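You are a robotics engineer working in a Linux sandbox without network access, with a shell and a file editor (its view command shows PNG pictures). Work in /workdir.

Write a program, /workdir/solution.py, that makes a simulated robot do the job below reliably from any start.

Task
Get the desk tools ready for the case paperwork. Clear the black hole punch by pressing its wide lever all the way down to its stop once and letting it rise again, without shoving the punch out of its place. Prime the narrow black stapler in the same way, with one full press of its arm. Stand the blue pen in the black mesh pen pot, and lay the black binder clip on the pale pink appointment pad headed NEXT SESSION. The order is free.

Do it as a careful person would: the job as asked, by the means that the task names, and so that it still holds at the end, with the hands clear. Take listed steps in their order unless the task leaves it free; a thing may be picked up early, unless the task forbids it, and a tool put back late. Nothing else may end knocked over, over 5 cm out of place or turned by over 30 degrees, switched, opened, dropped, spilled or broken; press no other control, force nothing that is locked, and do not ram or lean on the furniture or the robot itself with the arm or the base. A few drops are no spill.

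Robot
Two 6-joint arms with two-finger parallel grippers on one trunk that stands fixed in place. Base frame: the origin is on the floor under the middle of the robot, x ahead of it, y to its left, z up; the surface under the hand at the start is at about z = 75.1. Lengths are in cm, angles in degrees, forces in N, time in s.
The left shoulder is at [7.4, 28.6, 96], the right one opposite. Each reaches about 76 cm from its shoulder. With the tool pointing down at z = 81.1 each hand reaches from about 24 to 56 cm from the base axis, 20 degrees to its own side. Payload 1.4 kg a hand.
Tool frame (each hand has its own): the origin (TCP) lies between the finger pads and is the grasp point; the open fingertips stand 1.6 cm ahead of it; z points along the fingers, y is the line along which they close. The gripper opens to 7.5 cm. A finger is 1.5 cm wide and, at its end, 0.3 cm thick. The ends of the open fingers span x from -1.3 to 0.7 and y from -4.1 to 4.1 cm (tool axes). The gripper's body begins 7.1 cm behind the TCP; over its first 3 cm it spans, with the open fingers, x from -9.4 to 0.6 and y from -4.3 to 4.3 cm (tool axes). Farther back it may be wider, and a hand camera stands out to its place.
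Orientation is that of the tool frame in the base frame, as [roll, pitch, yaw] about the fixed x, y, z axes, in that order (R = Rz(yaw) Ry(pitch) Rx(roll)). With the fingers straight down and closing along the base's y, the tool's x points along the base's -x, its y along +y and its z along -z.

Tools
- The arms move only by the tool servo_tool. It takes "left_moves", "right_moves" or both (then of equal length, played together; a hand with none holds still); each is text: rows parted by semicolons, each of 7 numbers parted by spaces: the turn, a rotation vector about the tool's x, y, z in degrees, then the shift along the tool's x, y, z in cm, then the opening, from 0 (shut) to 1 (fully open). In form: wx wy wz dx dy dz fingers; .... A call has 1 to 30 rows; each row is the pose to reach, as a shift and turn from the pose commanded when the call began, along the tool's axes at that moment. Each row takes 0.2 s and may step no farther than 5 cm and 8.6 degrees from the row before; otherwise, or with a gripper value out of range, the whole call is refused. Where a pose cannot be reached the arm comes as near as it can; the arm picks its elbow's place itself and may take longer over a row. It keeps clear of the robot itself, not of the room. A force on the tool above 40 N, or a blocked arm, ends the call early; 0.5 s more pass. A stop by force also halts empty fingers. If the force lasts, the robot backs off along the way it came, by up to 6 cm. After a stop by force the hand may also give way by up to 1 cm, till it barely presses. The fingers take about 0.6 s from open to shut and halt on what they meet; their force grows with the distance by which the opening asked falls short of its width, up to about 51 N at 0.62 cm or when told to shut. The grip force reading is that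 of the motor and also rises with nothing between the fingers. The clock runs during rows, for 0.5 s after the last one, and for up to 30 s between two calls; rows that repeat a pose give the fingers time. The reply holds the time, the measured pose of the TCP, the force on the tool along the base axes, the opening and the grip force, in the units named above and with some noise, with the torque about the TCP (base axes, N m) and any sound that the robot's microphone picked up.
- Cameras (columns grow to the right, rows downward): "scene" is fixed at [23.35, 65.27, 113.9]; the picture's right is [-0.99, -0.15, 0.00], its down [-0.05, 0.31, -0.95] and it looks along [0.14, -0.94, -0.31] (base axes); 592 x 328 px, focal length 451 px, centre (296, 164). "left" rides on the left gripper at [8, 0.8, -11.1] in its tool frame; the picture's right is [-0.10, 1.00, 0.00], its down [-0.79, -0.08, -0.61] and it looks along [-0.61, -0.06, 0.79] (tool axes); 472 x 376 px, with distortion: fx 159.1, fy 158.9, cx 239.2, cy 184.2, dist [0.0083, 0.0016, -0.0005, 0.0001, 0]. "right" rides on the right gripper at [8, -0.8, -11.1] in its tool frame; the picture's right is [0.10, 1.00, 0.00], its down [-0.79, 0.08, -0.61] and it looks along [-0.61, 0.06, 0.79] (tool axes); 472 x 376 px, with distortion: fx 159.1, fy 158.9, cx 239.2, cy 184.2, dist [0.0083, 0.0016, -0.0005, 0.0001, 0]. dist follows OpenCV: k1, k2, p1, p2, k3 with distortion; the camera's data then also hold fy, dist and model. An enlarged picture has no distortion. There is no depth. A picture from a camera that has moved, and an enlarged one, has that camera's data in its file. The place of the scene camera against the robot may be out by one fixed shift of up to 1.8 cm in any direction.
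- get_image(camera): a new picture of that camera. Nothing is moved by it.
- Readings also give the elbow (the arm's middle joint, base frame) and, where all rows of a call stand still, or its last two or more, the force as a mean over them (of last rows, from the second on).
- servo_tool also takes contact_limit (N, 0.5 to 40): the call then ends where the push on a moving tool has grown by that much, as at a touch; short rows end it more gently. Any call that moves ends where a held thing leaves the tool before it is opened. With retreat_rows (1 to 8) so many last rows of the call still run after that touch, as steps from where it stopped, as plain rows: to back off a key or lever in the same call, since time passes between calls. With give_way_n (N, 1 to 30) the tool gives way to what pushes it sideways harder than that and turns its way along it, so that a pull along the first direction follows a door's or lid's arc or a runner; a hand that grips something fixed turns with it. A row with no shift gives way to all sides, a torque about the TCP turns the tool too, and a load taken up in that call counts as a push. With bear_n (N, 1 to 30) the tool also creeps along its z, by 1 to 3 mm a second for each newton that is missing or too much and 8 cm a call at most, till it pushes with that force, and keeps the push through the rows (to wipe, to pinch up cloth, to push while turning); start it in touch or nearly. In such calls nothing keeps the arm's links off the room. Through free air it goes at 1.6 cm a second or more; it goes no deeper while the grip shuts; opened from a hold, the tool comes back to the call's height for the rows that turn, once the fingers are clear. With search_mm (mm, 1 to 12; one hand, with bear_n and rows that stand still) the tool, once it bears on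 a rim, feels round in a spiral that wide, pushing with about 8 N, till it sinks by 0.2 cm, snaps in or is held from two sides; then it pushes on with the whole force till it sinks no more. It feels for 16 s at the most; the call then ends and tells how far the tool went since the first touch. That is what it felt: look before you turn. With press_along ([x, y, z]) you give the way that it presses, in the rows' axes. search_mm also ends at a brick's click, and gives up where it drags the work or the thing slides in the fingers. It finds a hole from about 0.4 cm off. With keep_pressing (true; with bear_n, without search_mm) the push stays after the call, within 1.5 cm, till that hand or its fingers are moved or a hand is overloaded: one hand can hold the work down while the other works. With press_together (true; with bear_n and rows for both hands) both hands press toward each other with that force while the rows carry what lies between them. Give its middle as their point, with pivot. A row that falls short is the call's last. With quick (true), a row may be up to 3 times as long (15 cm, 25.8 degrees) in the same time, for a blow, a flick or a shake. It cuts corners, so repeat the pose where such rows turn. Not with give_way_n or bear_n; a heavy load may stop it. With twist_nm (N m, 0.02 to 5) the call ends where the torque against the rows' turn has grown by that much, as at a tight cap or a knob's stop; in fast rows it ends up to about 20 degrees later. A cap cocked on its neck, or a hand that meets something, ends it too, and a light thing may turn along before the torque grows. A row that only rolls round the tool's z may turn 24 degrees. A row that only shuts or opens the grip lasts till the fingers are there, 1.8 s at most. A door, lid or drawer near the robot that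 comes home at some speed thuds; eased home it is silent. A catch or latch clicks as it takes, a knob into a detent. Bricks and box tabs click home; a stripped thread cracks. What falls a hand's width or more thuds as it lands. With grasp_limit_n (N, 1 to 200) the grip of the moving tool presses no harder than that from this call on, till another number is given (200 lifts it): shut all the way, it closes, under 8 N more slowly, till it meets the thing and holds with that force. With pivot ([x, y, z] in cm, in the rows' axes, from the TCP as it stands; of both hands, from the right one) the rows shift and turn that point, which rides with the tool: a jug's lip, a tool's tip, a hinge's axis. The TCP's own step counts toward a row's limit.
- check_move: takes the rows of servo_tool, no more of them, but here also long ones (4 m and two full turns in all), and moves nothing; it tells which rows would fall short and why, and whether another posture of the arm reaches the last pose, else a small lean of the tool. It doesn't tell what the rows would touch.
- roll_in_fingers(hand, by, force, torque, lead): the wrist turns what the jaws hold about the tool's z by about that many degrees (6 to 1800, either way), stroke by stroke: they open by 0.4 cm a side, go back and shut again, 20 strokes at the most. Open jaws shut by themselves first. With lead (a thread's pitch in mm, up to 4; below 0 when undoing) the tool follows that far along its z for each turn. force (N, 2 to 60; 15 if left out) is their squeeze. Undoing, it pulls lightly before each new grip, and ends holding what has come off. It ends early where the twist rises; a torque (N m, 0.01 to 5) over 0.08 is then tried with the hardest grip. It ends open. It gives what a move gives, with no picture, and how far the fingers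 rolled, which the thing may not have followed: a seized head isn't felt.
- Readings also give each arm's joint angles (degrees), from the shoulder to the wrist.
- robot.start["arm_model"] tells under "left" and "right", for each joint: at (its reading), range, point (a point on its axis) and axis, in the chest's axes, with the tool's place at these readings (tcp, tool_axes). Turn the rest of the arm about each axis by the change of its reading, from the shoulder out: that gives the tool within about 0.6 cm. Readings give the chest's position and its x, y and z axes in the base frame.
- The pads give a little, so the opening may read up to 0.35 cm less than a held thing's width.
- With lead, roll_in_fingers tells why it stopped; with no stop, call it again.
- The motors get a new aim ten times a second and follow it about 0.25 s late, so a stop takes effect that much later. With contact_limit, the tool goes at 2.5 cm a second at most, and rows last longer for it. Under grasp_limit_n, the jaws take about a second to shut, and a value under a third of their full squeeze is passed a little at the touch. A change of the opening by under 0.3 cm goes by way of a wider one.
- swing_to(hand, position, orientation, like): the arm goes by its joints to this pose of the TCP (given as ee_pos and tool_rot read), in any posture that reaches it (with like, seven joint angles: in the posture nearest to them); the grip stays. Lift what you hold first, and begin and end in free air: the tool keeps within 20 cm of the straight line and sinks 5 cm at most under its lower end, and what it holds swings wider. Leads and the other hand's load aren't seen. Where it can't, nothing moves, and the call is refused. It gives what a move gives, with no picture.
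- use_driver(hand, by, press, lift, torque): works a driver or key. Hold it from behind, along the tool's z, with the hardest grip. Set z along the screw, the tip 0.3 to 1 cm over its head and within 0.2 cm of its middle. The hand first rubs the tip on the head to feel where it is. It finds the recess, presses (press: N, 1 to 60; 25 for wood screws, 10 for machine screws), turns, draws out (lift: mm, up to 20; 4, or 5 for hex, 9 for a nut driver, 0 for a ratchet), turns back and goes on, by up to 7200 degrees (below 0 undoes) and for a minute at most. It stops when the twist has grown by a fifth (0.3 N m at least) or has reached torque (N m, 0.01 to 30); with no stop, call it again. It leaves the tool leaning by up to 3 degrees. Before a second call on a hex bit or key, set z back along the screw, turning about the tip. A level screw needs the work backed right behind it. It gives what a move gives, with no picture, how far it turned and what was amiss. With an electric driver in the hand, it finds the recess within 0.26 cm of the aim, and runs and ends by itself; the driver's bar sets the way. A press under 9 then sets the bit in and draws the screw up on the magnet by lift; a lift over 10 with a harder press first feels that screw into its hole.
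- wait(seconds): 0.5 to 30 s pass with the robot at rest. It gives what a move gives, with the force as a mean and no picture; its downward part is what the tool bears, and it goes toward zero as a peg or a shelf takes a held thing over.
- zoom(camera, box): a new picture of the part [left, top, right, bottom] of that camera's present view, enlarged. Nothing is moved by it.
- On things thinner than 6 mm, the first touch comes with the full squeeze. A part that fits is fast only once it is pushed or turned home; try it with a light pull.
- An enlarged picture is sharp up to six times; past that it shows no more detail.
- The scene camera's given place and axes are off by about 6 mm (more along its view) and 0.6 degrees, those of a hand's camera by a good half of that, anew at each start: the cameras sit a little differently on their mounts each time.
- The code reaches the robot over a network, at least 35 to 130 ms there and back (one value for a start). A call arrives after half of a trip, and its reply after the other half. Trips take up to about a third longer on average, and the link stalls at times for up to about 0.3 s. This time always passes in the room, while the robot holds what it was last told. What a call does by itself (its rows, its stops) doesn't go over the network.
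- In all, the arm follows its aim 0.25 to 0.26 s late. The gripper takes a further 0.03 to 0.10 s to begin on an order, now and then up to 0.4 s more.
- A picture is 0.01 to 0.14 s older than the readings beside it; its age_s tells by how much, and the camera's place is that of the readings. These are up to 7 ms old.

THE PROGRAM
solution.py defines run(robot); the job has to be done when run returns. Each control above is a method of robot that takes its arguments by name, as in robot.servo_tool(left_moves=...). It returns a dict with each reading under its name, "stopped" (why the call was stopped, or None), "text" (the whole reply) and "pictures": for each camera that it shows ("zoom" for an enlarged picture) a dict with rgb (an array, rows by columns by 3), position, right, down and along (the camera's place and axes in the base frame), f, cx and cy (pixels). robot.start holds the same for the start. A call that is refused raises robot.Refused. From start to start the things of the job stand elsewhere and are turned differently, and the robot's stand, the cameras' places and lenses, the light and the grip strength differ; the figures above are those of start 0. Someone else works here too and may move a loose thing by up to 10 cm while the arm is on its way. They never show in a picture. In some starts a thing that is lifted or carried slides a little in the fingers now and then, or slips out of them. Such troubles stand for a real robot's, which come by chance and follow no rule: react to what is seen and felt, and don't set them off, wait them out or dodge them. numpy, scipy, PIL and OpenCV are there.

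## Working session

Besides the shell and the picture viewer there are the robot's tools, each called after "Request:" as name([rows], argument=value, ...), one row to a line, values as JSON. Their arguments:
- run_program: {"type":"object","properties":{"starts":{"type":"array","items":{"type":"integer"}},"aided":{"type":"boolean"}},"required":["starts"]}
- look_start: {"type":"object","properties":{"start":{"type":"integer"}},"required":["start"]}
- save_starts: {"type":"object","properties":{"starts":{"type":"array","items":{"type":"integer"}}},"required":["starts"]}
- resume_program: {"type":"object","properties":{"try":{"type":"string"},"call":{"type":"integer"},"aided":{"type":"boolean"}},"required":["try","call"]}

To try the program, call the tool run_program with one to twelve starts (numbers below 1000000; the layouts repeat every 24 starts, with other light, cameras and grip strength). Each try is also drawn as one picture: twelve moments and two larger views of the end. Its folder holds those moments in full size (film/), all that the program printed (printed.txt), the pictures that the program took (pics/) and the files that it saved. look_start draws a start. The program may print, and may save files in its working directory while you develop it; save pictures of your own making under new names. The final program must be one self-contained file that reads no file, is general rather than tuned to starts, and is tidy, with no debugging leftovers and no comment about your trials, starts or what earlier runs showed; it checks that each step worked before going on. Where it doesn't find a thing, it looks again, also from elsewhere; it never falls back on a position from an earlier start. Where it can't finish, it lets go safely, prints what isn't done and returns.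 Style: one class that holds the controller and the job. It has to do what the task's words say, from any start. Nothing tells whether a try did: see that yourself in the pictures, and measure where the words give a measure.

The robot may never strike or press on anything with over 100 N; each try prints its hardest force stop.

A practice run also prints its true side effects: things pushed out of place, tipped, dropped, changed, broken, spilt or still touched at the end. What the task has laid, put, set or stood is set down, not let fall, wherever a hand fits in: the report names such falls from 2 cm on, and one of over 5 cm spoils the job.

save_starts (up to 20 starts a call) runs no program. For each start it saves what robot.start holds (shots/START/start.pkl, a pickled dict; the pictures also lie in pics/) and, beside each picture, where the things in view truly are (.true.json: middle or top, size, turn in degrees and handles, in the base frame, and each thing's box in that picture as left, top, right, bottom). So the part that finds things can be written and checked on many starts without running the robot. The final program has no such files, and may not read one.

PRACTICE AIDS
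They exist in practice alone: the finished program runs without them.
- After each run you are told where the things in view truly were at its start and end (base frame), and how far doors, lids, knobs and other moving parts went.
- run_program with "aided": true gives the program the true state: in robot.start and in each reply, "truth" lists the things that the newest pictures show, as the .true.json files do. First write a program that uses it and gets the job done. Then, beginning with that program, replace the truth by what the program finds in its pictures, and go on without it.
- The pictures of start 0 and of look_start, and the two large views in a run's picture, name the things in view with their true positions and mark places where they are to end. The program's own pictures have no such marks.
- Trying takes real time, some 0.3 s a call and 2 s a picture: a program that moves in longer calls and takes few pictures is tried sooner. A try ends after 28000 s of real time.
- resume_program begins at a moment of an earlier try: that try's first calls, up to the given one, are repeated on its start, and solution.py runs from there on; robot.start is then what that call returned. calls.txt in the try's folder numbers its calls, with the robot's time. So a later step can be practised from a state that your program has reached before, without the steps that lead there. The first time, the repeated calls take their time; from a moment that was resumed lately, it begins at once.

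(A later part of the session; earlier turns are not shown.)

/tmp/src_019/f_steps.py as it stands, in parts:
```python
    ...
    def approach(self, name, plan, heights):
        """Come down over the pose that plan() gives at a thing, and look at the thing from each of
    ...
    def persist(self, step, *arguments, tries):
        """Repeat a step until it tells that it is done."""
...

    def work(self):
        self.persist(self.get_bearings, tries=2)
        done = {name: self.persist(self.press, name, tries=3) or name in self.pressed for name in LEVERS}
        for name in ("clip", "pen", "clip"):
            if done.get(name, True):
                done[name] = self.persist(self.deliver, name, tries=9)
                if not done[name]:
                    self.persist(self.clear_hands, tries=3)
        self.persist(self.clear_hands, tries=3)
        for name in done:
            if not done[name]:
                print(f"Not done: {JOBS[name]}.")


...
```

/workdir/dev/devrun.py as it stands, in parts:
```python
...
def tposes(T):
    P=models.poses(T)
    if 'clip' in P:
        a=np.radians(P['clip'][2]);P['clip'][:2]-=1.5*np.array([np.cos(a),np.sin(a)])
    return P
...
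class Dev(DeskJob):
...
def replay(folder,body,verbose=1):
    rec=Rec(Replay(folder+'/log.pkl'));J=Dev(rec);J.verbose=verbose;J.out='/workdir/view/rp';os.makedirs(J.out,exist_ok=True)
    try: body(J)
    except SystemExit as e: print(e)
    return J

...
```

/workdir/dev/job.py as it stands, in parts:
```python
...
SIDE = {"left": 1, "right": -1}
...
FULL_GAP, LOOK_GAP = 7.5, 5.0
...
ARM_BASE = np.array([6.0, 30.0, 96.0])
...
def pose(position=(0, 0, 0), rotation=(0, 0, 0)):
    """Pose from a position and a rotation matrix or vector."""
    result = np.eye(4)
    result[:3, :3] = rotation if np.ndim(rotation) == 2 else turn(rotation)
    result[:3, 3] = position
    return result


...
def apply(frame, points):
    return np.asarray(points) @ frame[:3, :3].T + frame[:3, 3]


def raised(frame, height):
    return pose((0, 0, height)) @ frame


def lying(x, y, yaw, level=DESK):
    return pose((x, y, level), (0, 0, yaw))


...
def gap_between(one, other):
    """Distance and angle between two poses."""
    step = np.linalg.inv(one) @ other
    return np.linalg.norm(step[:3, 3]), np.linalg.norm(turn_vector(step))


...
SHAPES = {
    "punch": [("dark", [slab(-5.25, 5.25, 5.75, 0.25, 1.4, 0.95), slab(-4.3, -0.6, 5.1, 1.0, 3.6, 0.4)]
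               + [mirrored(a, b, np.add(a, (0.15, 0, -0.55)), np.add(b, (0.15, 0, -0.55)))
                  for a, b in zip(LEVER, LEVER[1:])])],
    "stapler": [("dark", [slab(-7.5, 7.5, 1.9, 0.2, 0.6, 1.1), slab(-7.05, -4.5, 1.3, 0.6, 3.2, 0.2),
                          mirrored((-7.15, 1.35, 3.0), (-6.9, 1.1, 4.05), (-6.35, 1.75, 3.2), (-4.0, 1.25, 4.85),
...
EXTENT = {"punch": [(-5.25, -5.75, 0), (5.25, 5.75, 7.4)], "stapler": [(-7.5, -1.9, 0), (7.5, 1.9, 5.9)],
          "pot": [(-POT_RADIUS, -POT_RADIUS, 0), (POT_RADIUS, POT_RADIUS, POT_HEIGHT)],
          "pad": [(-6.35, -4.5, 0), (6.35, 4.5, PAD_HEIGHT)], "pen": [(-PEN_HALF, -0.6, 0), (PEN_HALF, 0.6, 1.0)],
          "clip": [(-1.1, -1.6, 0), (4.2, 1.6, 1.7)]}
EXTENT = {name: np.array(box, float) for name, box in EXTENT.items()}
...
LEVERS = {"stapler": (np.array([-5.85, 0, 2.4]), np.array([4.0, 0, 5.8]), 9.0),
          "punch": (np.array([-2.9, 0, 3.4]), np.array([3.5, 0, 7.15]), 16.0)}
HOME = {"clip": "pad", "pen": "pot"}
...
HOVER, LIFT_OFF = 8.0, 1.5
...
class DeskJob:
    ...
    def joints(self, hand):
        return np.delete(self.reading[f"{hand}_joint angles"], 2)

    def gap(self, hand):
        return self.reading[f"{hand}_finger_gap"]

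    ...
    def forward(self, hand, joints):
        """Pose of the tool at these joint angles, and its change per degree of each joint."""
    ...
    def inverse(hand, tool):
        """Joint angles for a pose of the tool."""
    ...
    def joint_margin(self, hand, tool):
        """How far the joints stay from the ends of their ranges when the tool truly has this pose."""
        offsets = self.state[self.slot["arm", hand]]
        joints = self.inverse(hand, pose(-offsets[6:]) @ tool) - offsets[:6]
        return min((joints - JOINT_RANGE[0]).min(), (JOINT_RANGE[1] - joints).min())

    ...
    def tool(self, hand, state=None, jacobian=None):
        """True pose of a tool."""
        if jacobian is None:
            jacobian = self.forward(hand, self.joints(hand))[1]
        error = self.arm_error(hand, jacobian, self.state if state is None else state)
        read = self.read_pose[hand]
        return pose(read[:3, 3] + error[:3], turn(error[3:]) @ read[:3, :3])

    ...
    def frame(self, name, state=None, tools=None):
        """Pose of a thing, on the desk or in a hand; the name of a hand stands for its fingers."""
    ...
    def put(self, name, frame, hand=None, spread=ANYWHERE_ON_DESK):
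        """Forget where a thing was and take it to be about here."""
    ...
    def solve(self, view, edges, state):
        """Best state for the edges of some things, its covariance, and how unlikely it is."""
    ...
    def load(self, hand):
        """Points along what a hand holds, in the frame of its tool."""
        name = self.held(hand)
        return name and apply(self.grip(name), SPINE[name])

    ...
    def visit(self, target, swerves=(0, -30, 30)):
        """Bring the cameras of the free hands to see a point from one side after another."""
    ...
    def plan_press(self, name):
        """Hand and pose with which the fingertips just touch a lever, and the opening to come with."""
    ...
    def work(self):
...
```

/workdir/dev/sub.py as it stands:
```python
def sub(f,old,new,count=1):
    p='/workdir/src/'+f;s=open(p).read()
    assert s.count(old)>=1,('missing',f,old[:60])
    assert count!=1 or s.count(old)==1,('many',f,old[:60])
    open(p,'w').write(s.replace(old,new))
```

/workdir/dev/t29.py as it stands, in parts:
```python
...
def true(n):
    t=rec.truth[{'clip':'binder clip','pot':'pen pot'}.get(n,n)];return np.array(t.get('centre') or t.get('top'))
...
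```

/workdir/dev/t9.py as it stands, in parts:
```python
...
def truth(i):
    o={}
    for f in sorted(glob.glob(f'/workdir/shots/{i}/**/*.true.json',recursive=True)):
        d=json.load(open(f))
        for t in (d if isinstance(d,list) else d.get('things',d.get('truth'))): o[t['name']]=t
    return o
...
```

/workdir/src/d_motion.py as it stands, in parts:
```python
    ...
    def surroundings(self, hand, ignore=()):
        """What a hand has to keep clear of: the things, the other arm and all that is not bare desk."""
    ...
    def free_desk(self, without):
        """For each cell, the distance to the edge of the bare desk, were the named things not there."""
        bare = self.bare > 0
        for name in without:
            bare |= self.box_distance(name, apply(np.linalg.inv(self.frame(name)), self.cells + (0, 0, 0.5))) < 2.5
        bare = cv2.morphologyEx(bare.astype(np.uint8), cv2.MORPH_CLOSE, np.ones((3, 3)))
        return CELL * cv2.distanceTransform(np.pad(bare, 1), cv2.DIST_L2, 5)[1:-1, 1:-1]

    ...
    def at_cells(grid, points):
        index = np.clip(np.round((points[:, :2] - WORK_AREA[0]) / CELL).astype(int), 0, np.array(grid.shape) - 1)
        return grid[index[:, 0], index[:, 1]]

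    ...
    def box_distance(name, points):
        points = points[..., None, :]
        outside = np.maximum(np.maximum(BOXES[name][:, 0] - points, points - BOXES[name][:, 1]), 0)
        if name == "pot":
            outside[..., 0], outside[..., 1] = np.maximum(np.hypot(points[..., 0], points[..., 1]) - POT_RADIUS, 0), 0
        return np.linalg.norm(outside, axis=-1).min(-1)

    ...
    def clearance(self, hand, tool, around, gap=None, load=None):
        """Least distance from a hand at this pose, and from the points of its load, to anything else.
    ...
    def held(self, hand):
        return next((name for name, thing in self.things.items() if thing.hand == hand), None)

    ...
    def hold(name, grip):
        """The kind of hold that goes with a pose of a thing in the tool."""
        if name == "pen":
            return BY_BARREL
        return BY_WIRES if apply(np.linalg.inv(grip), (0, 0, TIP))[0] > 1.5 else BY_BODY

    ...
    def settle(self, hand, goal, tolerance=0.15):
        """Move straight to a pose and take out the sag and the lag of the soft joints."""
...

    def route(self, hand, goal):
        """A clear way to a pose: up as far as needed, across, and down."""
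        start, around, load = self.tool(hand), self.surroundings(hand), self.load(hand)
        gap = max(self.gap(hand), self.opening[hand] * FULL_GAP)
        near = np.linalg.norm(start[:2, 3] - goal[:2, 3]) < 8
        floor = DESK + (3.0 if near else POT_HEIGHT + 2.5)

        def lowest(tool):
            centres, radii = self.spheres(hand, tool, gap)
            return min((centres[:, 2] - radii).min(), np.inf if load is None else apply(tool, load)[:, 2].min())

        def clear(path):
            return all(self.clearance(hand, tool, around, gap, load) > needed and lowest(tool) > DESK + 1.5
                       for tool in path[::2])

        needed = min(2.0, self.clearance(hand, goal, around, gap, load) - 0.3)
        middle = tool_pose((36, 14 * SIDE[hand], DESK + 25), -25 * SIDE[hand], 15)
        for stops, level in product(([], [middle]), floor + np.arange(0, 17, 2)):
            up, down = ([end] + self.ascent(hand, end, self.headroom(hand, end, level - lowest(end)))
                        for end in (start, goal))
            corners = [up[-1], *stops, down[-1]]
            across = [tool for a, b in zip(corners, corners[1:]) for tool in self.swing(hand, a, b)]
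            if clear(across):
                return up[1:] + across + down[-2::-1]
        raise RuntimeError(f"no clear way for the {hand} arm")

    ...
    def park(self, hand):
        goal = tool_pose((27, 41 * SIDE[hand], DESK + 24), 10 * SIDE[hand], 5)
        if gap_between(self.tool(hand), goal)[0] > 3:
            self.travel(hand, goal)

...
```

View /workdir/runs/020_start249/film.png

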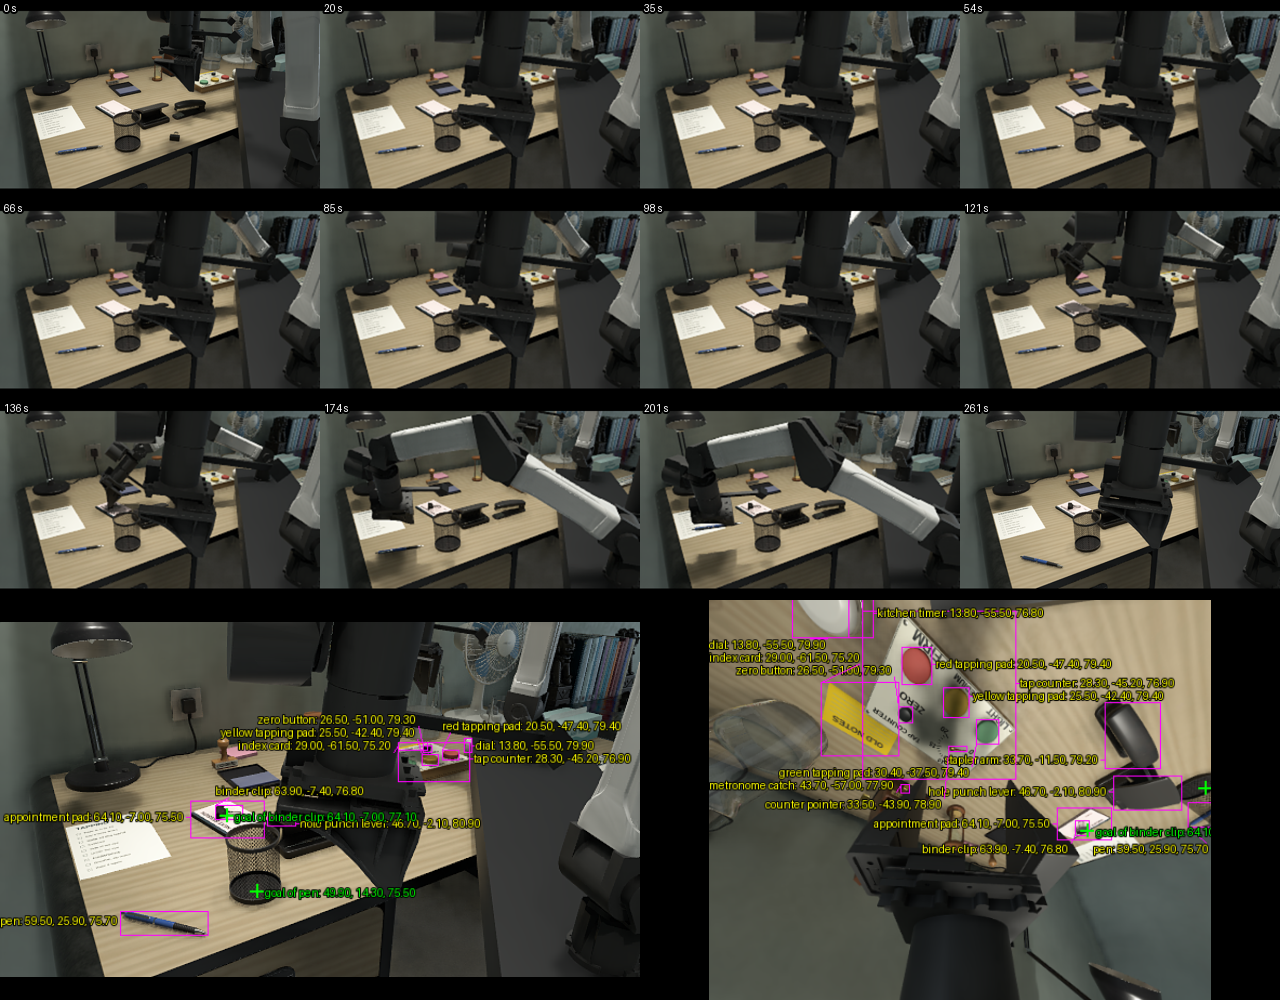

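```bash
cd /workdir; ls runs/020_start249 runs/020_start249/pics | head -80; tail -40 runs/020_start249/calls.txt | cut -c1-200; cat dev/sol_dev.py; cat dev/devrun.py
```

```text
runs/020_start249:
calls.txt
film
film.png
pics
printed.txt
solution.py

runs/020_start249/pics:
000_left.json
000_left.png
000_right.json
000_right.png
000_scene.json
000_scene.png
001_zoom.json
001_zoom.png
002_left.json
002_left.png
003_zoom.json
003_zoom.png
004_zoom.json
004_zoom.png
005_zoom.json
005_zoom.png
006_zoom.json
006_zoom.png
007_zoom.json
007_zoom.png
010_zoom.json
010_zoom.png
011_left.json
011_left.png
012_zoom.json
012_zoom.png
013_zoom.json
013_zoom.png
016_zoom.json
016_zoom.png
017_left.json
017_left.png
018_zoom.json
018_zoom.png
021_zoom.json
021_zoom.png
022_right.json
022_right.png
024_zoom.json
024_zoom.png
025_right.json
025_right.png
028_right.json
028_right.png
030_right.json
030_right.png
034_zoom.json
034_zoom.png
037_zoom.json
037_zoom.png
052_zoom.json
052_zoom.png
056_zoom.json
056_zoom.png
058_zoom.json
058_zoom.png
079_zoom.json
079_zoom.png
083_zoom.json
083_zoom.png
085_zoom.json
085_zoom.png
104_zoom.json
104_zoom.png
118_zoom.json
118_zoom.png
119_zoom.json
119_zoom.png
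124_zoom.json
124_zoom.png
125_left.json
96 138.8 s servo_tool
97 141.4 s servo_tool
98 141.4 s zoom
99 141.6 s zoom
100 153.6 s servo_tool
101 159.4 s servo_tool
102 160.3 s servo_tool
103 160.4 s zoom
104 160.6 s get_image
105 164.2 s servo_tool
106 164.3 s get_image
107 164.9 s zoom
108 174.1 s servo_tool
109 175.7 s servo_tool
110 175.7 s zoom
111 178.2 s servo_tool
112 179.1 s servo_tool
113 180.1 s servo_tool
114 180.2 s zoom
115 181.2 s servo_tool
116 182.2 s servo_tool
117 183.1 s servo_tool
118 185.3 s servo_tool
119 186.8 s servo_tool
120 188.0 s servo_tool
121 189.9 s servo_tool
122 192.7 s servo_tool
123 192.7 s get_image
124 200.5 s servo_tool
125 233.5 s servo_tool
126 235.9 s servo_tool
127 237.4 s servo_tool
128 239.4 s servo_tool
129 240.7 s servo_tool
130 243.5 s servo_tool
131 248.7 s servo_tool
132 254.5 s servo_tool
133 254.6 s zoom
134 254.7 s zoom
135 260.6 s servo_tool
import sys; sys.path.insert(0,'/workdir/dev')
import devrun
def run(robot): devrun.run(robot, lambda J: J.work())
import sys,pickle,time,os,traceback,importlib
import numpy as np,cv2
import job
from job import *
import models
np.set_printoptions(precision=2,suppress=True,linewidth=200)
def tposes(T):
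    P=models.poses(T)
    if 'clip' in P:
        a=np.radians(P['clip'][2]);P['clip'][:2]-=1.5*np.array([np.cos(a),np.sin(a)])
    return P
class Rec:
    def __init__(s,robot):
        s.r=robot;s.start=robot.start;s.log=[];s.Refused=robot.Refused;s.truth={}
        s.note(robot.start)
    def note(s,rep):
        for t in rep.get('truth',[]) or []: s.truth[t['name']]=t
    def __getattr__(s,name):
        f=getattr(s.r,name)
        def g(**k):
            rep=f(**k);s.log.append((name,k,rep));s.note(rep);return rep
        return g
class Replay:
    class Refused(Exception): pass
        s.start,s.calls=pickle.load(open(path,'rb'));s.i=0
    def __getattr__(s,name):
        def g(**k):
            if s.i>=len(s.calls): raise SystemExit('replay ended')
            n,kk,rep=s.calls[s.i];s.i+=1
            if n!=name: raise SystemExit(f'replay differs at {s.i}: {n} vs {name}')
            return rep
        return g
COL=dict(punch=(0,255,0),stapler=(255,255,0),pot=(0,255,255),pad=(255,0,255),pen=(0,128,255),clip=(0,0,255),left=(255,255,255),right=(255,255,255))
class Dev(DeskJob):
    out='.';verbose=1
    def __init__(s,robot):
        s.npic=0;s.t0=time.process_time();super().__init__(robot)
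    def develop(s,camera,picture):
        v=super().develop(camera,picture);v.rgb=picture['rgb'];s.last=v;return v
    def absorb(s,view,edges,*a):
        r=super().absorb(view,edges,*a)
        cam,fr=s.placed(view,s.state,edges)
        before={n:getattr(s.edges(view,n,cam,fr[n],s.visible(view,n),0.3),'support',0) for n in edges}
        s.overlay(view,r)
        if s.verbose:
            P=tposes(list(s.robot.truth.values()));o=[]
            for n in edges:
                t=f'{n}{"" if n in r else "(x)"} {before[n]:.2f}'
                if n in P and s.things[n].lying:
                    f=s.frame(n);d=f[:2,3]-P[n][:2];m=180 if n=='pad' else 360;da=(bearing(f[:3,0])-P[n][2]+m/2)%m-m/2
                    t+=f' [{d[0]:.1f} {d[1]:.1f} {0 if n=="pot" else da:.0f}]'
                o.append(t)
            print(f'  pic{s.npic-1} c{len(s.robot.log)} {view.camera} f{view.focal[0]:.0f}:',' | '.join(o))
        return r
    def overlay(s,view,seen):
        im=cv2.resize(np.ascontiguousarray(view.rgb[:,:,::-1]),None,fx=2,fy=2,interpolation=cv2.INTER_CUBIC)
        names=[n for n in SHAPES if s.things[n].anchor is not None]+([view.camera] if view.camera in SIDE else [])
        cam,fr=s.placed(view,s.state,names)
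        for n in names:
            if (fr[n][:3,3]-cam[:3,3])@cam[:3,2]<4: continue
            pts,_=s.outline(view,cam,fr[n],s.layers(n)[0][1],4 if n in seen else 10)
            if len(pts):
                for p in s.project(view,cam,apply(fr[n],pts)): 
                    if abs(p).max()<5000: cv2.circle(im,(int(p[0]*2+1),int(p[1]*2+1)),1,COL[n],-1)
        cv2.putText(im,f'{s.npic} {view.camera}',(5,25),0,0.8,(0,255,255),2)
        cv2.imwrite(f'{s.out}/ov{s.npic:02d}.jpg',im,[1,85]);s.npic+=1
    def servo(s,hand,rows,**k):
        super().servo(hand,rows,**k)
        if s.verbose>1 or s.reading['stopped']:
            r=s.reading;t=s.tool(hand)
            print(f'   c{len(s.robot.log)} t{r["clock"]} {hand} n{len(rows)} at',t[:3,3],'read',r[f'{hand}_ee_pos'],'F',r[f'{hand}_ft_force'],'gap',s.gap(hand),r['stopped'] or '')
    def barrel_votes(s,view,frames):
        v=super().barrel_votes(view,frames);print(f'  votes {view.camera} {v.max():.1f} n{len(frames)}')
        if len(frames)==len(PENS_IN_POT):
            s.things['pen'].anchor=frames[v.argmax()];s.overlay(view,['pen'])
        return v
    def lower(s,hand,goal,*a):
        try: super().lower(hand,goal,*a)
        finally: print(f'  lower c{len(s.robot.log)} off',s.tool(hand)[:3,3]-goal[:3,3],'F',s.reading[f'{hand}_ft_force'])
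    def shift(s,hand,step,rows):
        super().shift(hand,step,rows);print(f'{s.tool(hand)[2,3]:.2f}/{s.reading[f"{hand}_ft_force"][2]:.0f}',end=' ' if rows<5 else '\n')
    def report(s):
        for h in SIDE: print(h,'arm',s.state[s.slot['arm',h]],'mount',s.state[s.slot['mount',h]])
        print('cpu',time.process_time()-s.t0,'calls',len(s.robot.log))
def run(robot,body):
    rec=Rec(robot);J=Dev(rec);keep=sys.stdout;sys.stdout=open('log.txt','w',buffering=1)
    try: body(J)
    except Exception: traceback.print_exc(file=sys.stdout);print(traceback.format_exc()[-300:],file=keep)
    finally:
        pickle.dump((rec.start,rec.log),open('log.pkl','wb'));J.report();sys.stdout=keep
def replay(folder,body,verbose=1):
    rec=Rec(Replay(folder+'/log.pkl'));J=Dev(rec);J.verbose=verbose;J.out='/workdir/view/rp';os.makedirs(J.out,exist_ok=True)
    try: body(J)
    except SystemExit as e: print(e)
    return J

def trace(name):
    f=getattr(DeskJob,name)
    def g(s,*a,**k):
        t=time.process_time();plan=name.startswith('plan') or name=='release_pose'
        if not plan: print(f'> {name}',*[x for x in a if isinstance(x,(str,bool))],f'c{len(s.robot.log)}')
        r=f(s,*a,**k)
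        if plan:
            T=r[1];print(f'  {name}',a[0],r[0],T[:3,3],'heading %.0f pitch %.0f lean %.0f'%(bearing(T[:3,1])-90,np.degrees(np.arcsin(-T[2,0])),np.degrees(np.arcsin(T[2,1]))),s.inverse(r[0],T).round(),f'{time.process_time()-t:.1f}s',f'o{r[2]}',s.things[a[0]].direct)
        if name in('pick','look_at_held_pen'):
            n=s.held('left') or s.held('right');h=s.things[n].hand;G=s.grip(n);T=s.robot.truth.get({'pen':'pen','clip':'binder clip'}[n],{})
            print('  gap',s.gap(h),'grip',G[:3,3],'angle %.0f'%bearing((-G[2,2],-G[0,2])),'est',apply(s.frame(n),(0,0,0.5) if n=='pen' else (1.5,0,0.85)),'true',T.get('centre'),T.get('tilt'))
        return r
    setattr(Dev,name,g)
for n in 'survey find press pick set_aside lay_clip stand_pen clip_is_home pen_is_home recover plan_pick plan_press release_pose look_at_held_pen'.split(): trace(n)
```

```bash
cd /workdir; cp dev/job.py /tmp/job_020.py; cp dev/sol_dev.py solution.py; cat dev/plans.sh; cat dev/t20.py; ls dev
```

```text
(OMP_NUM_THREADS=1 python3 t9.py 0 12 > /tmp/a.txt &  OMP_NUM_THREADS=1 python3 t9.py 12 24 > /tmp/b.txt; wait); cat /tmp/a.txt /tmp/b.txt | grep -v "plan_press stapler" | sed 's/array//g; s/  */ /g; s/heading /h/; s/pitch /p/; s/lean /l/; s/plan_pick//; s/RuntimeError.*//; s/True//; s/False/STAGE/' | awk '/^layout/{printf "\n%s", $2; next} /press punch/{printf " %s", $3; next} {gsub(/\[[^]]*\] h/,"h"); gsub(/\[[^]]*\]/,""); printf " |%s",$0}' | sed 's/  */ /g'
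import sys,devrun
from devrun import *
J=devrun.replay('/workdir/runs/'+sys.argv[1],lambda J:J.work(),2)
__pycache__
build.sh
calib.pkl
calib.py
calls.py
devrun.py
errfit.py
exp1.py
job.py
kin.py
models.py
mont.py
ov.py
par.sh
plans.sh
probe_beam.py
rows0.pkl
rows12.pkl
sol_dev.py
sub.py
summ.py
t1.py
t10.py
t11.py
t2.py
t20.py
t21.py
t22.py
t23.py
t24.py
t25.py
t26.py
t27.py
t28.py
t29.py
t3.py
t30.py
t31.py
t32.py
t33.py
t34.py
t35.py
t36.py
t37.py
t38.py
t4.py
t5.py
t6.py
t7.py
t8.py
t9.py
vis.py
```

Request:
run_program(starts=[249], aided=true)

```text
start 249: the program ran to its end; ended at 259 s after 132 calls; force stops 0; side effects: none; picture: runs/021_start249/film.png
truly, at the start (base frame, cm): hole punch lever middle [46.6, -2.1, 80.9], turned to -0.0 degrees (shut 0.0, open 16.0); stapler arm middle [33.7, -11.5, 79.2], turned to -0.0 degrees (shut 0.0, open 9.0); pen middle [62.9, 20.9, 75.6], turned -150.0 degrees; pen pot top [49.9, 14.3, 75.5], turned -18.0 degrees; binder clip middle [36.1, 6.0, 75.9], turned -178.0 degrees; appointment pad middle [64.1, -7.0, 75.5], turned -32.0 degrees; stapler middle [33.8, -11.4, 76.7], turned -135.0 degrees; pen pot middle [49.9, 14.3, 80.0], turned -18.0 degrees; hole punch middle [47.4, -2.8, 77.0], turned -135.0 degrees; green tapping pad middle [30.4, -37.5, 79.4], slid to -0.0 (shut 0.0, open 0.6); yellow tapping pad middle [25.5, -42.4, 79.4], slid to -0.0 (shut 0.0, open 0.6); counter pointer middle [33.5, -43.9, 78.9], turned to 0.0 degrees (shut 0.0, open 243.0); tap counter middle [28.3, -45.2, 76.9], turned -135.0 degrees; red tapping pad middle [20.5, -47.4, 79.4], slid to -0.0 (shut 0.0, open 0.6); ink pad middle [65.2, -25.8, 75.7], turned -135.0 degrees; zero button middle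 [26.5, -51.0, 79.3], slid to -0.0 (shut 0.0, open 0.6)
truly, at the end (base frame, cm): hole punch lever middle [46.7, -2.1, 80.9], turned to -0.0 degrees (shut 0.0, open 16.0); stapler arm middle [33.7, -11.5, 79.2], turned to -0.0 degrees (shut 0.0, open 9.0); pen middle [54.4, 25.8, 75.7], turned -155.0 degrees; pen pot top [49.9, 14.3, 75.5], turned -18.0 degrees; binder clip middle [63.4, -7.7, 76.8], turned 114.0 degrees; appointment pad middle [64.1, -7.0, 75.5], turned -32.0 degrees; yellow tapping pad middle [25.5, -42.4, 79.4], slid to -0.0 (shut 0.0, open 0.6); green tapping pad middle [30.4, -37.5, 79.4], slid to -0.0 (shut 0.0, open 0.6); counter pointer middle [33.5, -43.9, 78.9], turned to 0.0 degrees (shut 0.0, open 243.0); red tapping pad middle [20.5, -47.4, 79.4], slid to -0.0 (shut 0.0, open 0.6); zero button middle [26.5, -51.0, 79.3], slid to -0.0 (shut 0.0, open 0.6); tap counter middle [28.3, -45.2, 76.9], turned -135.0 degrees; dial middle [13.8, -55.5, 79.9], turned to 0.0 degrees (shut 0.0, open 355.0); kitchen timer middle [13.8, -55.5, 76.8], turned -135.0 degrees; metronome catch middle [43.7, -57.0, 77.9], slid to 2.8 (shut 0.0, open 2.8); index card middle [29.0, -61.5, 75.2], turned -133.0 degrees
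truly, parts that move: hole punch lever turns from 0 (shut) to 16 (open) degrees: -0 at the start, -0 to 16 on the way, -0 at the end; stapler arm turns from 0 (shut) to 9 (open) degrees: -0 at the start, -0 to 9 on the way, -0 at the end; green tapping pad slides from 0 (shut) to 6 (open) mm: -0 at the start, -0 to -0 on the way, -0 at the end; yellow tapping pad slides from 0 (shut) to 6 (open) mm: -0 at the start, -0 to -0 on the way, -0 at the end; counter pointer turns from 0 (shut) to 243 (open) degrees: 0 at the start, 0 to 0 on the way, 0 at the end; red tapping pad slides from 0 (shut) to 6 (open) mm: -0 at the start, -0 to -0 on the way, -0 at the end; zero button slides from 0 (shut) to 6 (open) mm: -0 at the start, -0 to -0 on the way, -0 at the end; top desk drawer slides from 0 (shut) to 400 (open) mm: 0 at the start, 0 to 0 on the way, 0 at the end
```

```bash
cd /workdir; grep -v "^  pic" runs/021_start249/log.txt | tail -45 | cut -c1-220
```

```text
> look_at_held_pen left c117
  votes left 0.0 n845
  gap 0.8 grip [-4.46  0.    1.62] angle 0 est [62.59 21.28 81.85] true [62.4, 21.0, 81.6] 5
  gap 0.8 grip [-4.46  0.    1.62] angle 0 est [62.59 21.28 81.85] true [62.4, 21.0, 81.6] 5
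> set_aside left True c118
Trouble: no clear way for the left arm.
> recover c118
> pen_is_home c119
> set_aside left True c119
Trouble: no clear way for the left arm.
> recover c119
> pen_is_home c119
> set_aside left True c119
Trouble: no clear way for the left arm.
> recover c119
> pen_is_home c119
> set_aside left True c119
Trouble: no clear way for the left arm.
> recover c119
> pen_is_home c119
> set_aside left True c119
Trouble: no clear way for the left arm.
> recover c119
> pen_is_home c119
> set_aside left True c119
Trouble: no clear way for the left arm.
> recover c119
> pen_is_home c119
> set_aside left True c119
Trouble: no clear way for the left arm.
> recover c119
> pen_is_home c119
> set_aside left True c119
Trouble: no clear way for the left arm.
> recover c119
> pen_is_home c119
> set_aside left True c119
Trouble: no clear way for the left arm.
> set_aside left False c119
76.98/4   lower c125 off [ 0.05 -0.03  0.21] F [4.1, 0.0, 3.9]
> clip_is_home c128
Not done: standing the pen in the pot.
left arm [-0.15  0.22 -0.27 -0.11 -0.29 -3.63 -0.15  0.04 -0.05] mount [ 0.04 -0.13  0.25  0.08 -0.05  0.18]
right arm [-0.12  0.7  -0.44  0.05 -0.69 -0.68 -0.06  0.16  0.53] mount [-0.21  0.05 -0.87  0.19 -0.25 -0.12]
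cpu 179.03219011 calls 132
```

```bash
cd /workdir/dev; grep -v "^  pic" ../runs/021_start249/log.txt | grep -n "plan_pick\|pick" | cut -c1-220; cat > t40.py <<'EOF'
import sys,devrun,pickle,io,contextlib
from devrun import *
class Stop(BaseException): pass
orig=Dev.route
keep={}
def route(s,hand,goal):
    try: return orig(s,hand,goal)
    except RuntimeError:
        keep.update(J=s,hand=hand,goal=goal);raise SystemExit('stop')
Dev.route=route
with contextlib.redirect_stdout(io.StringIO()):
    J=devrun.replay('/workdir/runs/'+sys.argv[1],lambda J:J.work(),0)
hand,goal=keep['hand'],keep['goal']
J.robot.r=None;J.last=None
pickle.dump((J.__dict__|{'robot':None,'startd':J.robot.start},hand,goal),open('/tmp/st249.pkl','wb'))
start=J.tool(hand)
print(start,goal,J.inverse(hand,start),J.inverse(hand,goal),sep='\n')
EOF
OMP_NUM_THREADS=1 python3 t40.py 021_start249
```

```text
10:> pick clip c71
11:  plan_pick clip right [36.01  7.61 77.13] heading -268 pitch 20 lean 0 [ 50.  51.  80.  34.  77. -41.] 1.2s o4.8 True
19:> pick pen c96
20:  plan_pick pen left [58.51 19.23 76.85] heading 29 pitch 0 lean -27 [ 2. 68. 52. 45. 67. 35.] 6.6s o2.8 False
22:  plan_pick pen left [58.74 19.34 76.85] heading 29 pitch 0 lean -27 [ 2. 69. 50. 47. 67. 34.] 7.0s o2.8 False
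[[-0.87 -0.44  0.2  58.47]
 [-0.49  0.78 -0.39 19.55]
 [ 0.02 -0.44 -0.9  82.93]
 [ 0.    0.    0.    1.  ]]
[[-0.8  -0.6   0.   25.93]
 [-0.6   0.8   0.   -4.17]
 [ 0.    0.   -1.   84.77]
 [ 0.    0.    0.    1.  ]]
[ 1.92 65.1  43.52 57.7  67.21 34.23]
[53.5  31.91 94.14 53.95 90.   90.23]
```

```bash
cd /workdir/dev; cat t9.py; cat t35.py | head -60; cat t30.py | head -40
```

```text
# offline planning test on all layouts with true poses
import sys
from devrun import *
import json,glob
def truth(i):
    o={}
    for f in sorted(glob.glob(f'/workdir/shots/{i}/**/*.true.json',recursive=True)):
        d=json.load(open(f))
        for t in (d if isinstance(d,list) else d.get('things',d.get('truth'))): o[t['name']]=t
    return o
os.chdir('/workdir')
for i in range(int(sys.argv[1]),int(sys.argv[2])):
    s=pickle.load(open(f'shots/{i}/start.pkl','rb'));T=list(truth(i).values());P=tposes(T)
    J=Dev(Rec(SimpleNamespace(start=s,Refused=Exception)))
    for n in P: J.put(n,lying(*P[n]))
    c=J.cells[...,:2]-P['punch'][:2];u=c@np.array([-.707,.707])
    J.bare[:]=np.where(u<19,1,-1)
    for n in P: J.bare[J.box_distance(n,apply(np.linalg.inv(J.frame(n)),J.cells+(0,0,.5)))<1]=-1
    print('layout',i,{n:P[n].round() for n in('pen','pot','clip','pad') if n in P})
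    for f,n in((J.plan_press,'stapler'),(J.plan_press,'punch'),(J.plan_pick,'clip'),(J.plan_pick,'pen')):
        try:
            h,g,_=f(n)
            if n in HOME and J.things[n].direct:
                c,T=J.plan_release(n,h,J.things[n].planned_grip);print('     release %.1f'%c,T[:3,3],'heading %.0f pitch %.0f'%(bearing(T[:3,1])-90,np.degrees(np.arcsin(-T[2,0]))))
        except Exception as e: print('  FAIL',n,repr(e))
# cost breakdown of clip grasps: layout [x y yaw]
import sys
sys.argv,A=sys.argv[:1]+['0','0'],sys.argv[1:]
exec(open('t9.py').read())
def setup(i,over={}):
    s=pickle.load(open(f'shots/{i}/start.pkl','rb'));T=list(truth(i).values());P=tposes(T);P.update(over)
    J=DeskJob(SimpleNamespace(start=s,Refused=Exception))
    for n in P: J.put(n,lying(*P[n]))
    c=J.cells[...,:2]-P['punch'][:2];u=c@np.array([-.707,.707])
    J.bare[:]=np.where(u<19,1,-1)
    for n in P: J.bare[J.box_distance(n,apply(np.linalg.inv(J.frame(n)),J.cells+(0,0,.5)))<1]=-1
    return J,P
if A:
    J,P=setup(int(A[0]),{'clip':np.array(A[1:4],float)} if len(A)>3 else {});print(P['clip'])
    fr=J.frame('clip');known={}
    for h in SIDE:
        ar=J.surroundings(h,('clip',OTHER[h]))
        for idx,(grip,opts) in enumerate(J.final_grasps['clip']):
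            c,t=J.easiest_grasp('clip',h,fr,opts,ar)
            if t is not None:
                cen,rad=J.spheres(h,t,4.8)
                print(h,idx,'cost %.1f pitch %.0f lean %.0f head %.0f'%(c,np.degrees(np.arcsin(-t[2,0])),np.degrees(np.arcsin(t[2,1])),bearing(t[:3,1])-90),'room %.1f beam %.1f'%(J.clearance(h,t,ar,4.8),J.beam_clearance(h,t,cen,rad)),'way',[round(J.clearance(h,s,ar,4.8),1) for s in J.ascent(h,t,8,1.5)],'out %.1f'%(J.above(h,t,8)[0,3]-t[0,3]),'hide %.1f'%J.beam_hides(h,t,apply(t,(0,0,TIP))),'rel %.1f'%J.plan_release('clip',h,grip)[0])
# where things were moved to by the other person (aided runs)
import pickle,glob,numpy as np,re
for f in sorted(glob.glob('../runs/*/log.pkl')):
    s,L=pickle.load(open(f,'rb'));last={};out=[]
    for i,r in enumerate([s]+[c[2] for c in L]):
        for t in r.get('truth') or []:
            n=t['name'];c=t.get('centre')
            if c is None: continue
            c=np.array(c)
            if n in last and np.linalg.norm(c[:2]-last[n][0][:2])>1.5 and abs(c[2]-last[n][0][2])<0.15 and c[2]<(76.2 if n in('pen','binder clip') else 99):
                out.append(f'{n}@{last[n][2]}-{i} {last[n][0][:2]}->{c[:2]} d{np.linalg.norm(c[:2]-last[n][0][:2]):.1f} turn {last[n][1]}->{t.get("turn",t.get("yaw"))}')
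            last[n]=c,t.get('turn',t.get('yaw')),i
    if out: print(f.split('/')[2],'; '.join(out))
```

```bash
cd /workdir; grep -h -i -o '{"name": "[^"]*lamp[^}]*}' -r shots/9/ shots/15 shots/21 shots/19 2>/dev/null | head; python3 - <<'EOF'
import json,numpy as np,glob
for f in glob.glob('/workdir/shots/9/**/*.true.json',recursive=True):
    d=json.load(open(f));print(f,[(t['name'],t.get('centre')) for t in (d if isinstance(d,list) else d.get('things',d.get('truth')))])
c=json.load(open('/workdir/runs/020_start249/pics/000_scene.json'));print(c)
EOF
```

```text
/workdir/shots/9/pics/000_scene.true.json [('hole punch lever', [46.6, -2.1, 80.9]), ('stapler arm', [33.7, -11.6, 79.2]), ('pen', [62.9, 20.9, 75.6]), ('pen pot', None), ('binder clip', [36.1, 6.0, 75.9]), ('appointment pad', [64.1, -7.0, 75.5]), ('yellow tapping pad', [25.5, -42.4, 79.4]), ('zero button', [26.5, -51.0, 79.3]), ('counter pointer', [33.5, -43.9, 78.9]), ('green tapping pad', [30.4, -37.5, 79.4]), ('red tapping pad', [20.5, -47.4, 79.4]), ('tap counter', [28.3, -45.3, 76.9]), ('dial', [13.8, -55.5, 79.9]), ('pen pot', [49.9, 14.3, 80.0]), ('kitchen timer', [13.8, -55.5, 76.8]), ('index card', [29.0, -61.5, 75.2])]
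/workdir/shots/9/pics/000_right.true.json [('hole punch lever', [46.6, -2.1, 80.9]), ('stapler arm', [33.7, -11.6, 79.2]), ('pen', [62.9, 20.9, 75.6]), ('pen pot', None), ('binder clip', [36.1, 6.0, 75.9]), ('appointment pad', [64.1, -7.0, 75.5]), ('yellow tapping pad', [25.5, -42.4, 79.4]), ('zero button', [26.5, -51.0, 79.3]), ('counter pointer', [33.5, -43.9, 78.9]), ('green tapping pad', [30.4, -37.5, 79.4]), ('red tapping pad', [20.5, -47.4, 79.4]), ('tap counter', [28.3, -45.3, 76.9]), ('dial', [13.8, -55.5, 79.9]), ('pen pot', [49.9, 14.3, 80.0]), ('kitchen timer', [13.8, -55.5, 76.8]), ('index card', [29.0, -61.5, 75.2])]
/workdir/shots/9/pics/000_left.true.json [('hole punch lever', [46.6, -2.1, 80.9]), ('stapler arm', [33.7, -11.6, 79.2]), ('pen', [62.9, 20.9, 75.6]), ('pen pot', None), ('binder clip', [36.1, 6.0, 75.9]), ('appointment pad', [64.1, -7.0, 75.5]), ('yellow tapping pad', [25.5, -42.4, 79.4]), ('zero button', [26.5, -51.0, 79.3]), ('counter pointer', [33.5, -43.9, 78.9]), ('green tapping pad', [30.4, -37.5, 79.4]), ('red tapping pad', [20.5, -47.4, 79.4]), ('tap counter', [28.3, -45.3, 76.9]), ('dial', [13.8, -55.5, 79.9]), ('pen pot', [49.9, 14.3, 80.0]), ('kitchen timer', [13.8, -55.5, 76.8]), ('index card', [29.0, -61.5, 75.2])]
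{'position': [25.43, 74.08, 120.71], 'right': [-0.973, -0.2309, 0.0], 'down': [-0.0956, 0.4027, -0.9103], 'along': [0.2102, -0.8857, -0.4139], 'f': 450.6, 'cx': 296.0, 'cy': 164.0, 'age_s': 0.035}
```

```bash
cd /workdir; python3 - <<'EOF'
import cv2,numpy as np
d='runs/020_start249/pics/'
a=cv2.imread(d+'000_scene.png');ims=[cv2.imread(d+n) for n in ('011_left.png','017_left.png','125_left.png')]
H=376;a=cv2.copyMakeBorder(a,0,H-a.shape[0],0,944-592-0,0)
top=np.hstack([a]);bot=np.hstack(ims[1:3])
cv2.imwrite('view/a.png',np.vstack([top,bot]))
EOF
ls runs/020_start249/pics | grep -v json | grep -v zoom
```

```text
000_left.png
000_right.png
000_scene.png
002_left.png
011_left.png
017_left.png
022_right.png
025_right.png
028_right.png
030_right.png
125_left.png
128_left.png
147_left.png
```

View /workdir/view/a.png

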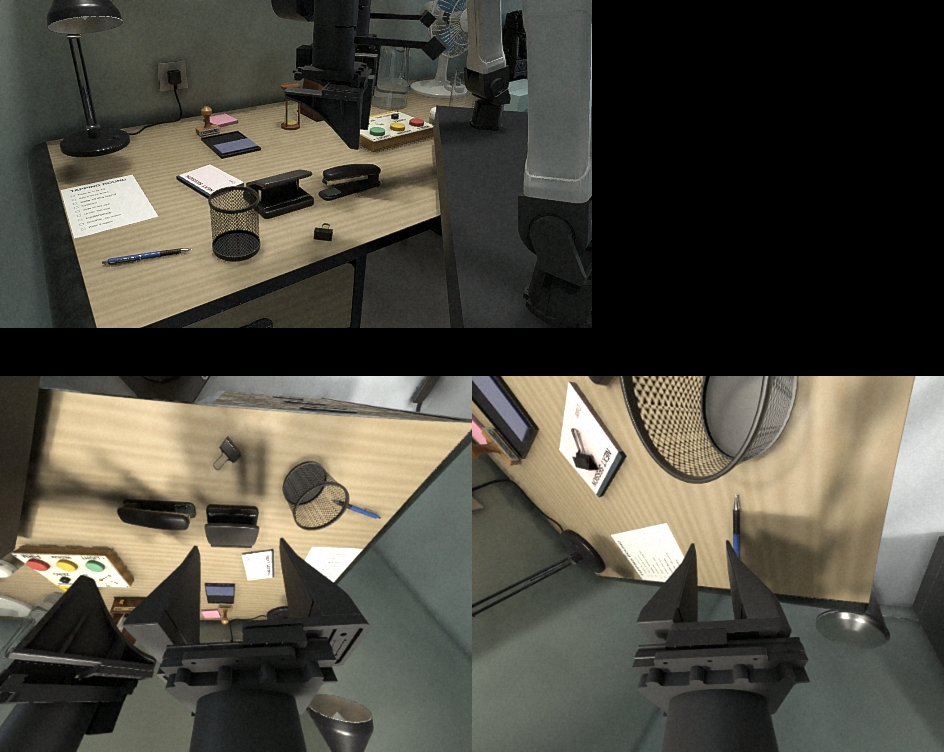

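```bash
cd /workdir; python3 - <<'EOF'
import json,numpy as np
d='runs/020_start249/pics/'
def ray(n,u,v):
    c=json.load(open(d+n+'.json'));r=np.array(c['right'])*(u-c['cx'])/c['f']+np.array(c['down'])*(v-c['cy'])/c['f']+np.array(c['along'])
    return np.array(c['position']),r/np.linalg.norm(r)
def tri(*R):
    A=sum(np.eye(3)-np.outer(r,r) for p,r in R);b=sum((np.eye(3)-np.outer(r,r))@p for p,r in R);return np.linalg.solve(A,b)
print('shade',tri(ray('000_scene',85,22),ray('017_left',341,334)))
def desk(n,u,v):
    p,r=ray(n,u,v);return (p+r*(75.1-p[2])/r[2]).round(1)
print('base',desk('000_scene',95,143),'corners',desk('000_scene',47,143),desk('000_scene',97,325),desk('000_scene',430,212))
for n in('000_scene','017_left'):print(ray(n,85,22))
EOF
```

```text
shade [ 81.79972096   1.02858427 109.64092328]
base [105.1 -24.3  75.1] corners [117.8 -21.3  75.1] [62.8 34.6 75.1] [17.5 -7.3 75.1]
(array([ 25.43,  74.08, 120.71]), array([ 0.60607358, -0.78767786, -0.11062732]))
(array([ 30.6 ,  12.97, 107.97]), array([-0.31941161, -0.46098392, -0.82793119]))
```

```bash
cd /workdir/dev && python3 - <<'EOF'
from sub import sub
sub('d_motion.py','''    def route(self, hand, goal):
        """A clear way to a pose: up as far as needed, across, and down."""
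''','''    def hoisted(self, hand, tool, height):
        """The pose to which a tool comes when the whole arm is raised at the shoulder by about a height."""
        joints = self.inverse(hand, tool)
        joints[1] += height / self.forward(hand, joints)[1][2, 1]
        return self.forward(hand, joints)[0]

    def route(self, hand, goal):
        """A clear way to a pose: up as far as needed, across, and down. Where the arm is too short
        to take the tool straight up, it goes on from the shoulder."""
''')
sub('d_motion.py','''            corners = [up[-1], *stops, down[-1]]
''','''            higher = [[self.hoisted(hand, top, level - lowest(top))] if lowest(top) < level - 1.5 else []
                      for top in (up[-1], down[-1])]
            corners = [up[-1], *higher[0], *stops, *higher[1], down[-1]]
''')
sub('f_steps.py','''    def work(self):
        self.persist(self.get_bearings, tries=2)
        done = {name: self.persist(self.press, name, tries=3) or name in self.pressed for name in LEVERS}
        for name in ("clip", "pen", "clip"):
            if done.get(name, True):
                done[name] = self.persist(self.deliver, name, tries=9)
                if not done[name]:
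                    self.persist(self.clear_hands, tries=3)
''','''    def bring_home(self, name):
        """Get a loose thing to its goal. If that keeps failing, put it down and begin afresh."""
        for _ in range(2):
            if self.persist(self.deliver, name, tries=7):
                return True
            self.persist(self.clear_hands, tries=3)
        return False

    def work(self):
        self.persist(self.get_bearings, tries=2)
        done = {name: self.persist(self.press, name, tries=3) or name in self.pressed for name in LEVERS}
        for name in ("clip", "pen", "clip"):
            done[name] = done.get(name, True) and self.bring_home(name)
''')
EOF
bash build.sh
cat > dry.py <<'EOF'
# kinematic dry run with perfect knowledge: python3 dry.py seed_from seed_to [verbose]
import sys,io,contextlib
A=sys.argv[1:];sys.argv=sys.argv[:1]+['0','0']
exec(open('/workdir/dev/t9.py').read())
class Refused(Exception): pass
class Dry(DeskJob):
    def servo(s,hand,rows,**k):
        rows=np.array(rows,float);base=s.read_pose[hand];prev=base
        for r in rows:
            T=base@pose(r[3:],r[:3]);d,a=gap_between(prev,T);prev=T
            if d>5 or a>8.6: raise Refused(f'row too long {d:.1f} {a:.1f}')
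            m=s.joint_margin(hand,T)
            if m<-1: s.notes.append(f'margin{m:.0f}')
        ld=s.load(hand)
        if len(rows)>3:
            ar=s.surroundings(hand,tuple(x for x in(s.target,'pad',HOME.get(s.held(hand))) if x))
            c=min(s.clearance(hand,base@pose(r[3:],r[:3]),ar,None,ld) for r in rows)
            if c<0.3: s.notes.append(f'close{c:.1f}({s.target})')
        s.read_pose[hand]=T;j=s.inverse(hand,T);s.reading[f'{hand}_joint angles']=np.insert(j,2,0)
        az=np.radians(-SIDE[hand]*j[0]);sh=np.radians(j[1])
        s.reading[f'{hand}_elbow']=ARM_BASE*(1,SIDE[hand],1)+np.array([np.cos(az),np.sin(az),0])*(2+26.4*np.sin(sh))+(0,0,26.4*np.cos(sh))
        g=s.opening[hand]*FULL_GAP
        if g==0 and s.target in HOME: g=s.hold(s.target,s.things[s.target].planned_grip).width
        s.reading[f'{hand}_finger_gap']=g;s.reading['stopped']=None;s.reading[f'{hand}_ft_force']=[0,0,0]
    def look(s,camera,wanted=(),points=None):
        for n in wanted:
            if s.things[n].anchor is None: s.put(n,s.true[n])
        return set(SHAPES)
    def forget(s,name):
        if s.things[name].anchor is not None: s.true[name]=s.frame(name)
        super().forget(name)
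    def look_at_fingers(s,h): return True
    def look_at_held_pen(s,*a): return True
    def get_bearings(s): s.park('left');return True
    def press(s,name):
        s.target=name;hand,touch=s.approach(name,lambda:s.plan_press(name),(HOVER,2.5));s.settle(hand,raised(touch,HOVER),1);return True
    def deliver(s,name):
        s.target=name;return super().deliver(name)
    def set_aside(s,hand,handy):
        s.notes.append(f'aside({s.held(hand)},{hand[0]})');super().set_aside(hand,handy)
    def pen_is_home(s):
        if s.things['pen'].hand or s.things['pen'].lying: return False
        s.target='pen'
        if len(list(islice(s.visit(s.frame('pot')[:3,3],(-30,30,0)),2)))<2: s.notes.append('fewviews')
        return True
def setup(seed):
    rng=np.random.default_rng(seed);i=seed%24
    s=pickle.load(open(f'shots/{i}/start.pkl','rb'));TT=truth(i);P=tposes(list(TT.values()))
    if len(P)<6: return None,P,''
    J=Dry(SimpleNamespace(start=dict(s),Refused=Refused));J.notes=[];J.true={};J.target=None
    for n in P: J.put(n,lying(*P[n]))
    g=np.array(TT['green tapping pad']['centre'][:2])
    c=J.cells[...,:2]-g;u=c@np.array([-.707,.707]);w=c@np.array([.707,.707])
    desk=(u<33.5)&(w<75)
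    clutter=(w<6)&(u<6)
    if 'ink pad' in TT: clutter|=np.linalg.norm(J.cells[...,:2]-TT['ink pad']['centre'][:2],axis=2)<9
    clutter|=(u<-8)|((w>58)&(u<4))
    J.bare[:]=np.where(desk&~clutter,1,-1)
    moved=''
    if seed>=24:
        name=rng.choice(['pen','clip','pen','clip','pen','clip','pot','pad']);base=P[name].copy()
        free=J.free_desk(())
        for _ in range(500):
            a=rng.uniform(0,6.28);d=rng.uniform(5,10);q=base+(d*np.cos(a),d*np.sin(a),rng.uniform(-25,25))
            lo,hi=EXTENT[name];pts=apply(lying(*q),[(x,y,0.5) for x in np.linspace(lo[0],hi[0],7) for y in np.linspace(lo[1],hi[1],5)])
            if J.at_cells(free,pts).min()>1.5 and pts[:,0].min()>17 and all(J.box_distance(o,apply(np.linalg.inv(J.frame(o)),pts)).min()>2 for o in P if o!=name):
                P[name]=q;J.put(name,lying(*q));moved=f'{name}->{q.round()}';break
    for n in P: J.bare[J.box_distance(n,apply(np.linalg.inv(J.frame(n)),J.cells+(0,0,.5)))<1]=-1
    return J,P,moved
if A:
  for seed in (range(int(A[0]),int(A[1])) if len(A)==2 and int(A[1])>int(A[0]) and '--' not in A else [int(a) for a in A if a!='--']):
    J,P,moved=setup(seed)
    if J is None: print(seed,'incomplete',list(P));continue
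    t=time.process_time();o=io.StringIO()
    with contextlib.redirect_stdout(o): J.work()
    lines=o.getvalue().splitlines();u=list(dict.fromkeys(lines))
    print(seed,f'L{seed%24}',moved,f'{time.process_time()-t:.0f}s',' '.join(dict.fromkeys(J.notes)),' '.join(f'{l}x{lines.count(l)}' for l in u),flush=True)
EOF
cd /workdir/dev; (OMP_NUM_THREADS=1 timeout 550 python3 dry.py 0 12 > /tmp/a.txt 2>&1 & OMP_NUM_THREADS=1 timeout 550 python3 dry.py 12 24 > /tmp/b.txt 2>&1; wait); cat /tmp/a.txt /tmp/b.txt | cut -c1-250
```

```text
0 L0  3s  
1 L1  4s  
2 L2  3s close0.0(pen) 
3 L3  3s  
4 L4  3s  
5 L5  3s  
6 L6  3s  
7 L7  4s  
8 L8  3s  
9 L9  11s aside(pen,l) 
10 L10  4s  
11 L11  4s  
12 L12  8s aside(pen,l) 
13 L13  66s aside(clip,l) 
14 L14  3s  
15 L15  13s aside(clip,l) 
16 L16  15s aside(clip,r) 
17 L17  4s  
18 L18  4s  
19 L19  4s  
20 L20  4s  
21 L21  4s  
22 L22  3s  
23 L23  4s  
```

```bash
cd /workdir/dev; (OMP_NUM_THREADS=1 timeout 570 python3 dry.py 24 124 > /tmp/a.txt 2>&1 & OMP_NUM_THREADS=1 timeout 570 python3 dry.py 124 224 > /tmp/b.txt 2>&1; wait); cat /tmp/a.txt /tmp/b.txt | wc -l; cat /tmp/a.txt /tmp/b.txt | grep -i "trouble\|close\|margin\|few\|error\|not done" | cut -c1-250
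```

```text
164
25 L1 pen->[54.  4. 67.] 4s close-0.1(pen) 
50 L2 pot->[58. -2.  6.] 3s close-0.1(pen) 
53 L5 pot->[ 65.   1. -27.] 3s close-1.2(pen) 
74 L2 clip->[ 27.  -4. -45.] 3s close0.0(pen) 
77 L5 pen->[54. 14. 24.] 3s close-1.6(pen) 
83 L11 clip->[ 42.  10. 184.] 3s close-0.3(pen) 
105 L9 pen->[  58.   25. -131.] 3s close-0.6(pen) 
131 L11 clip->[ 43.  13. 214.] 3s close-0.3(pen) 
146 L2 pad->[ 57. -10. 134.] 3s close0.0(pen) 
148 L4 pen->[ 51.  11. 108.] 3s close-0.2(pen) 
150 L6 pen->[ 50.  12. -61.] 3s close-2.4(pen) 
194 L2 pad->[ 56. -10. 166.] 3s close0.0(pen) 
203 L11 pen->[54. 19. 23.] 4s close-0.4(pen) 
```

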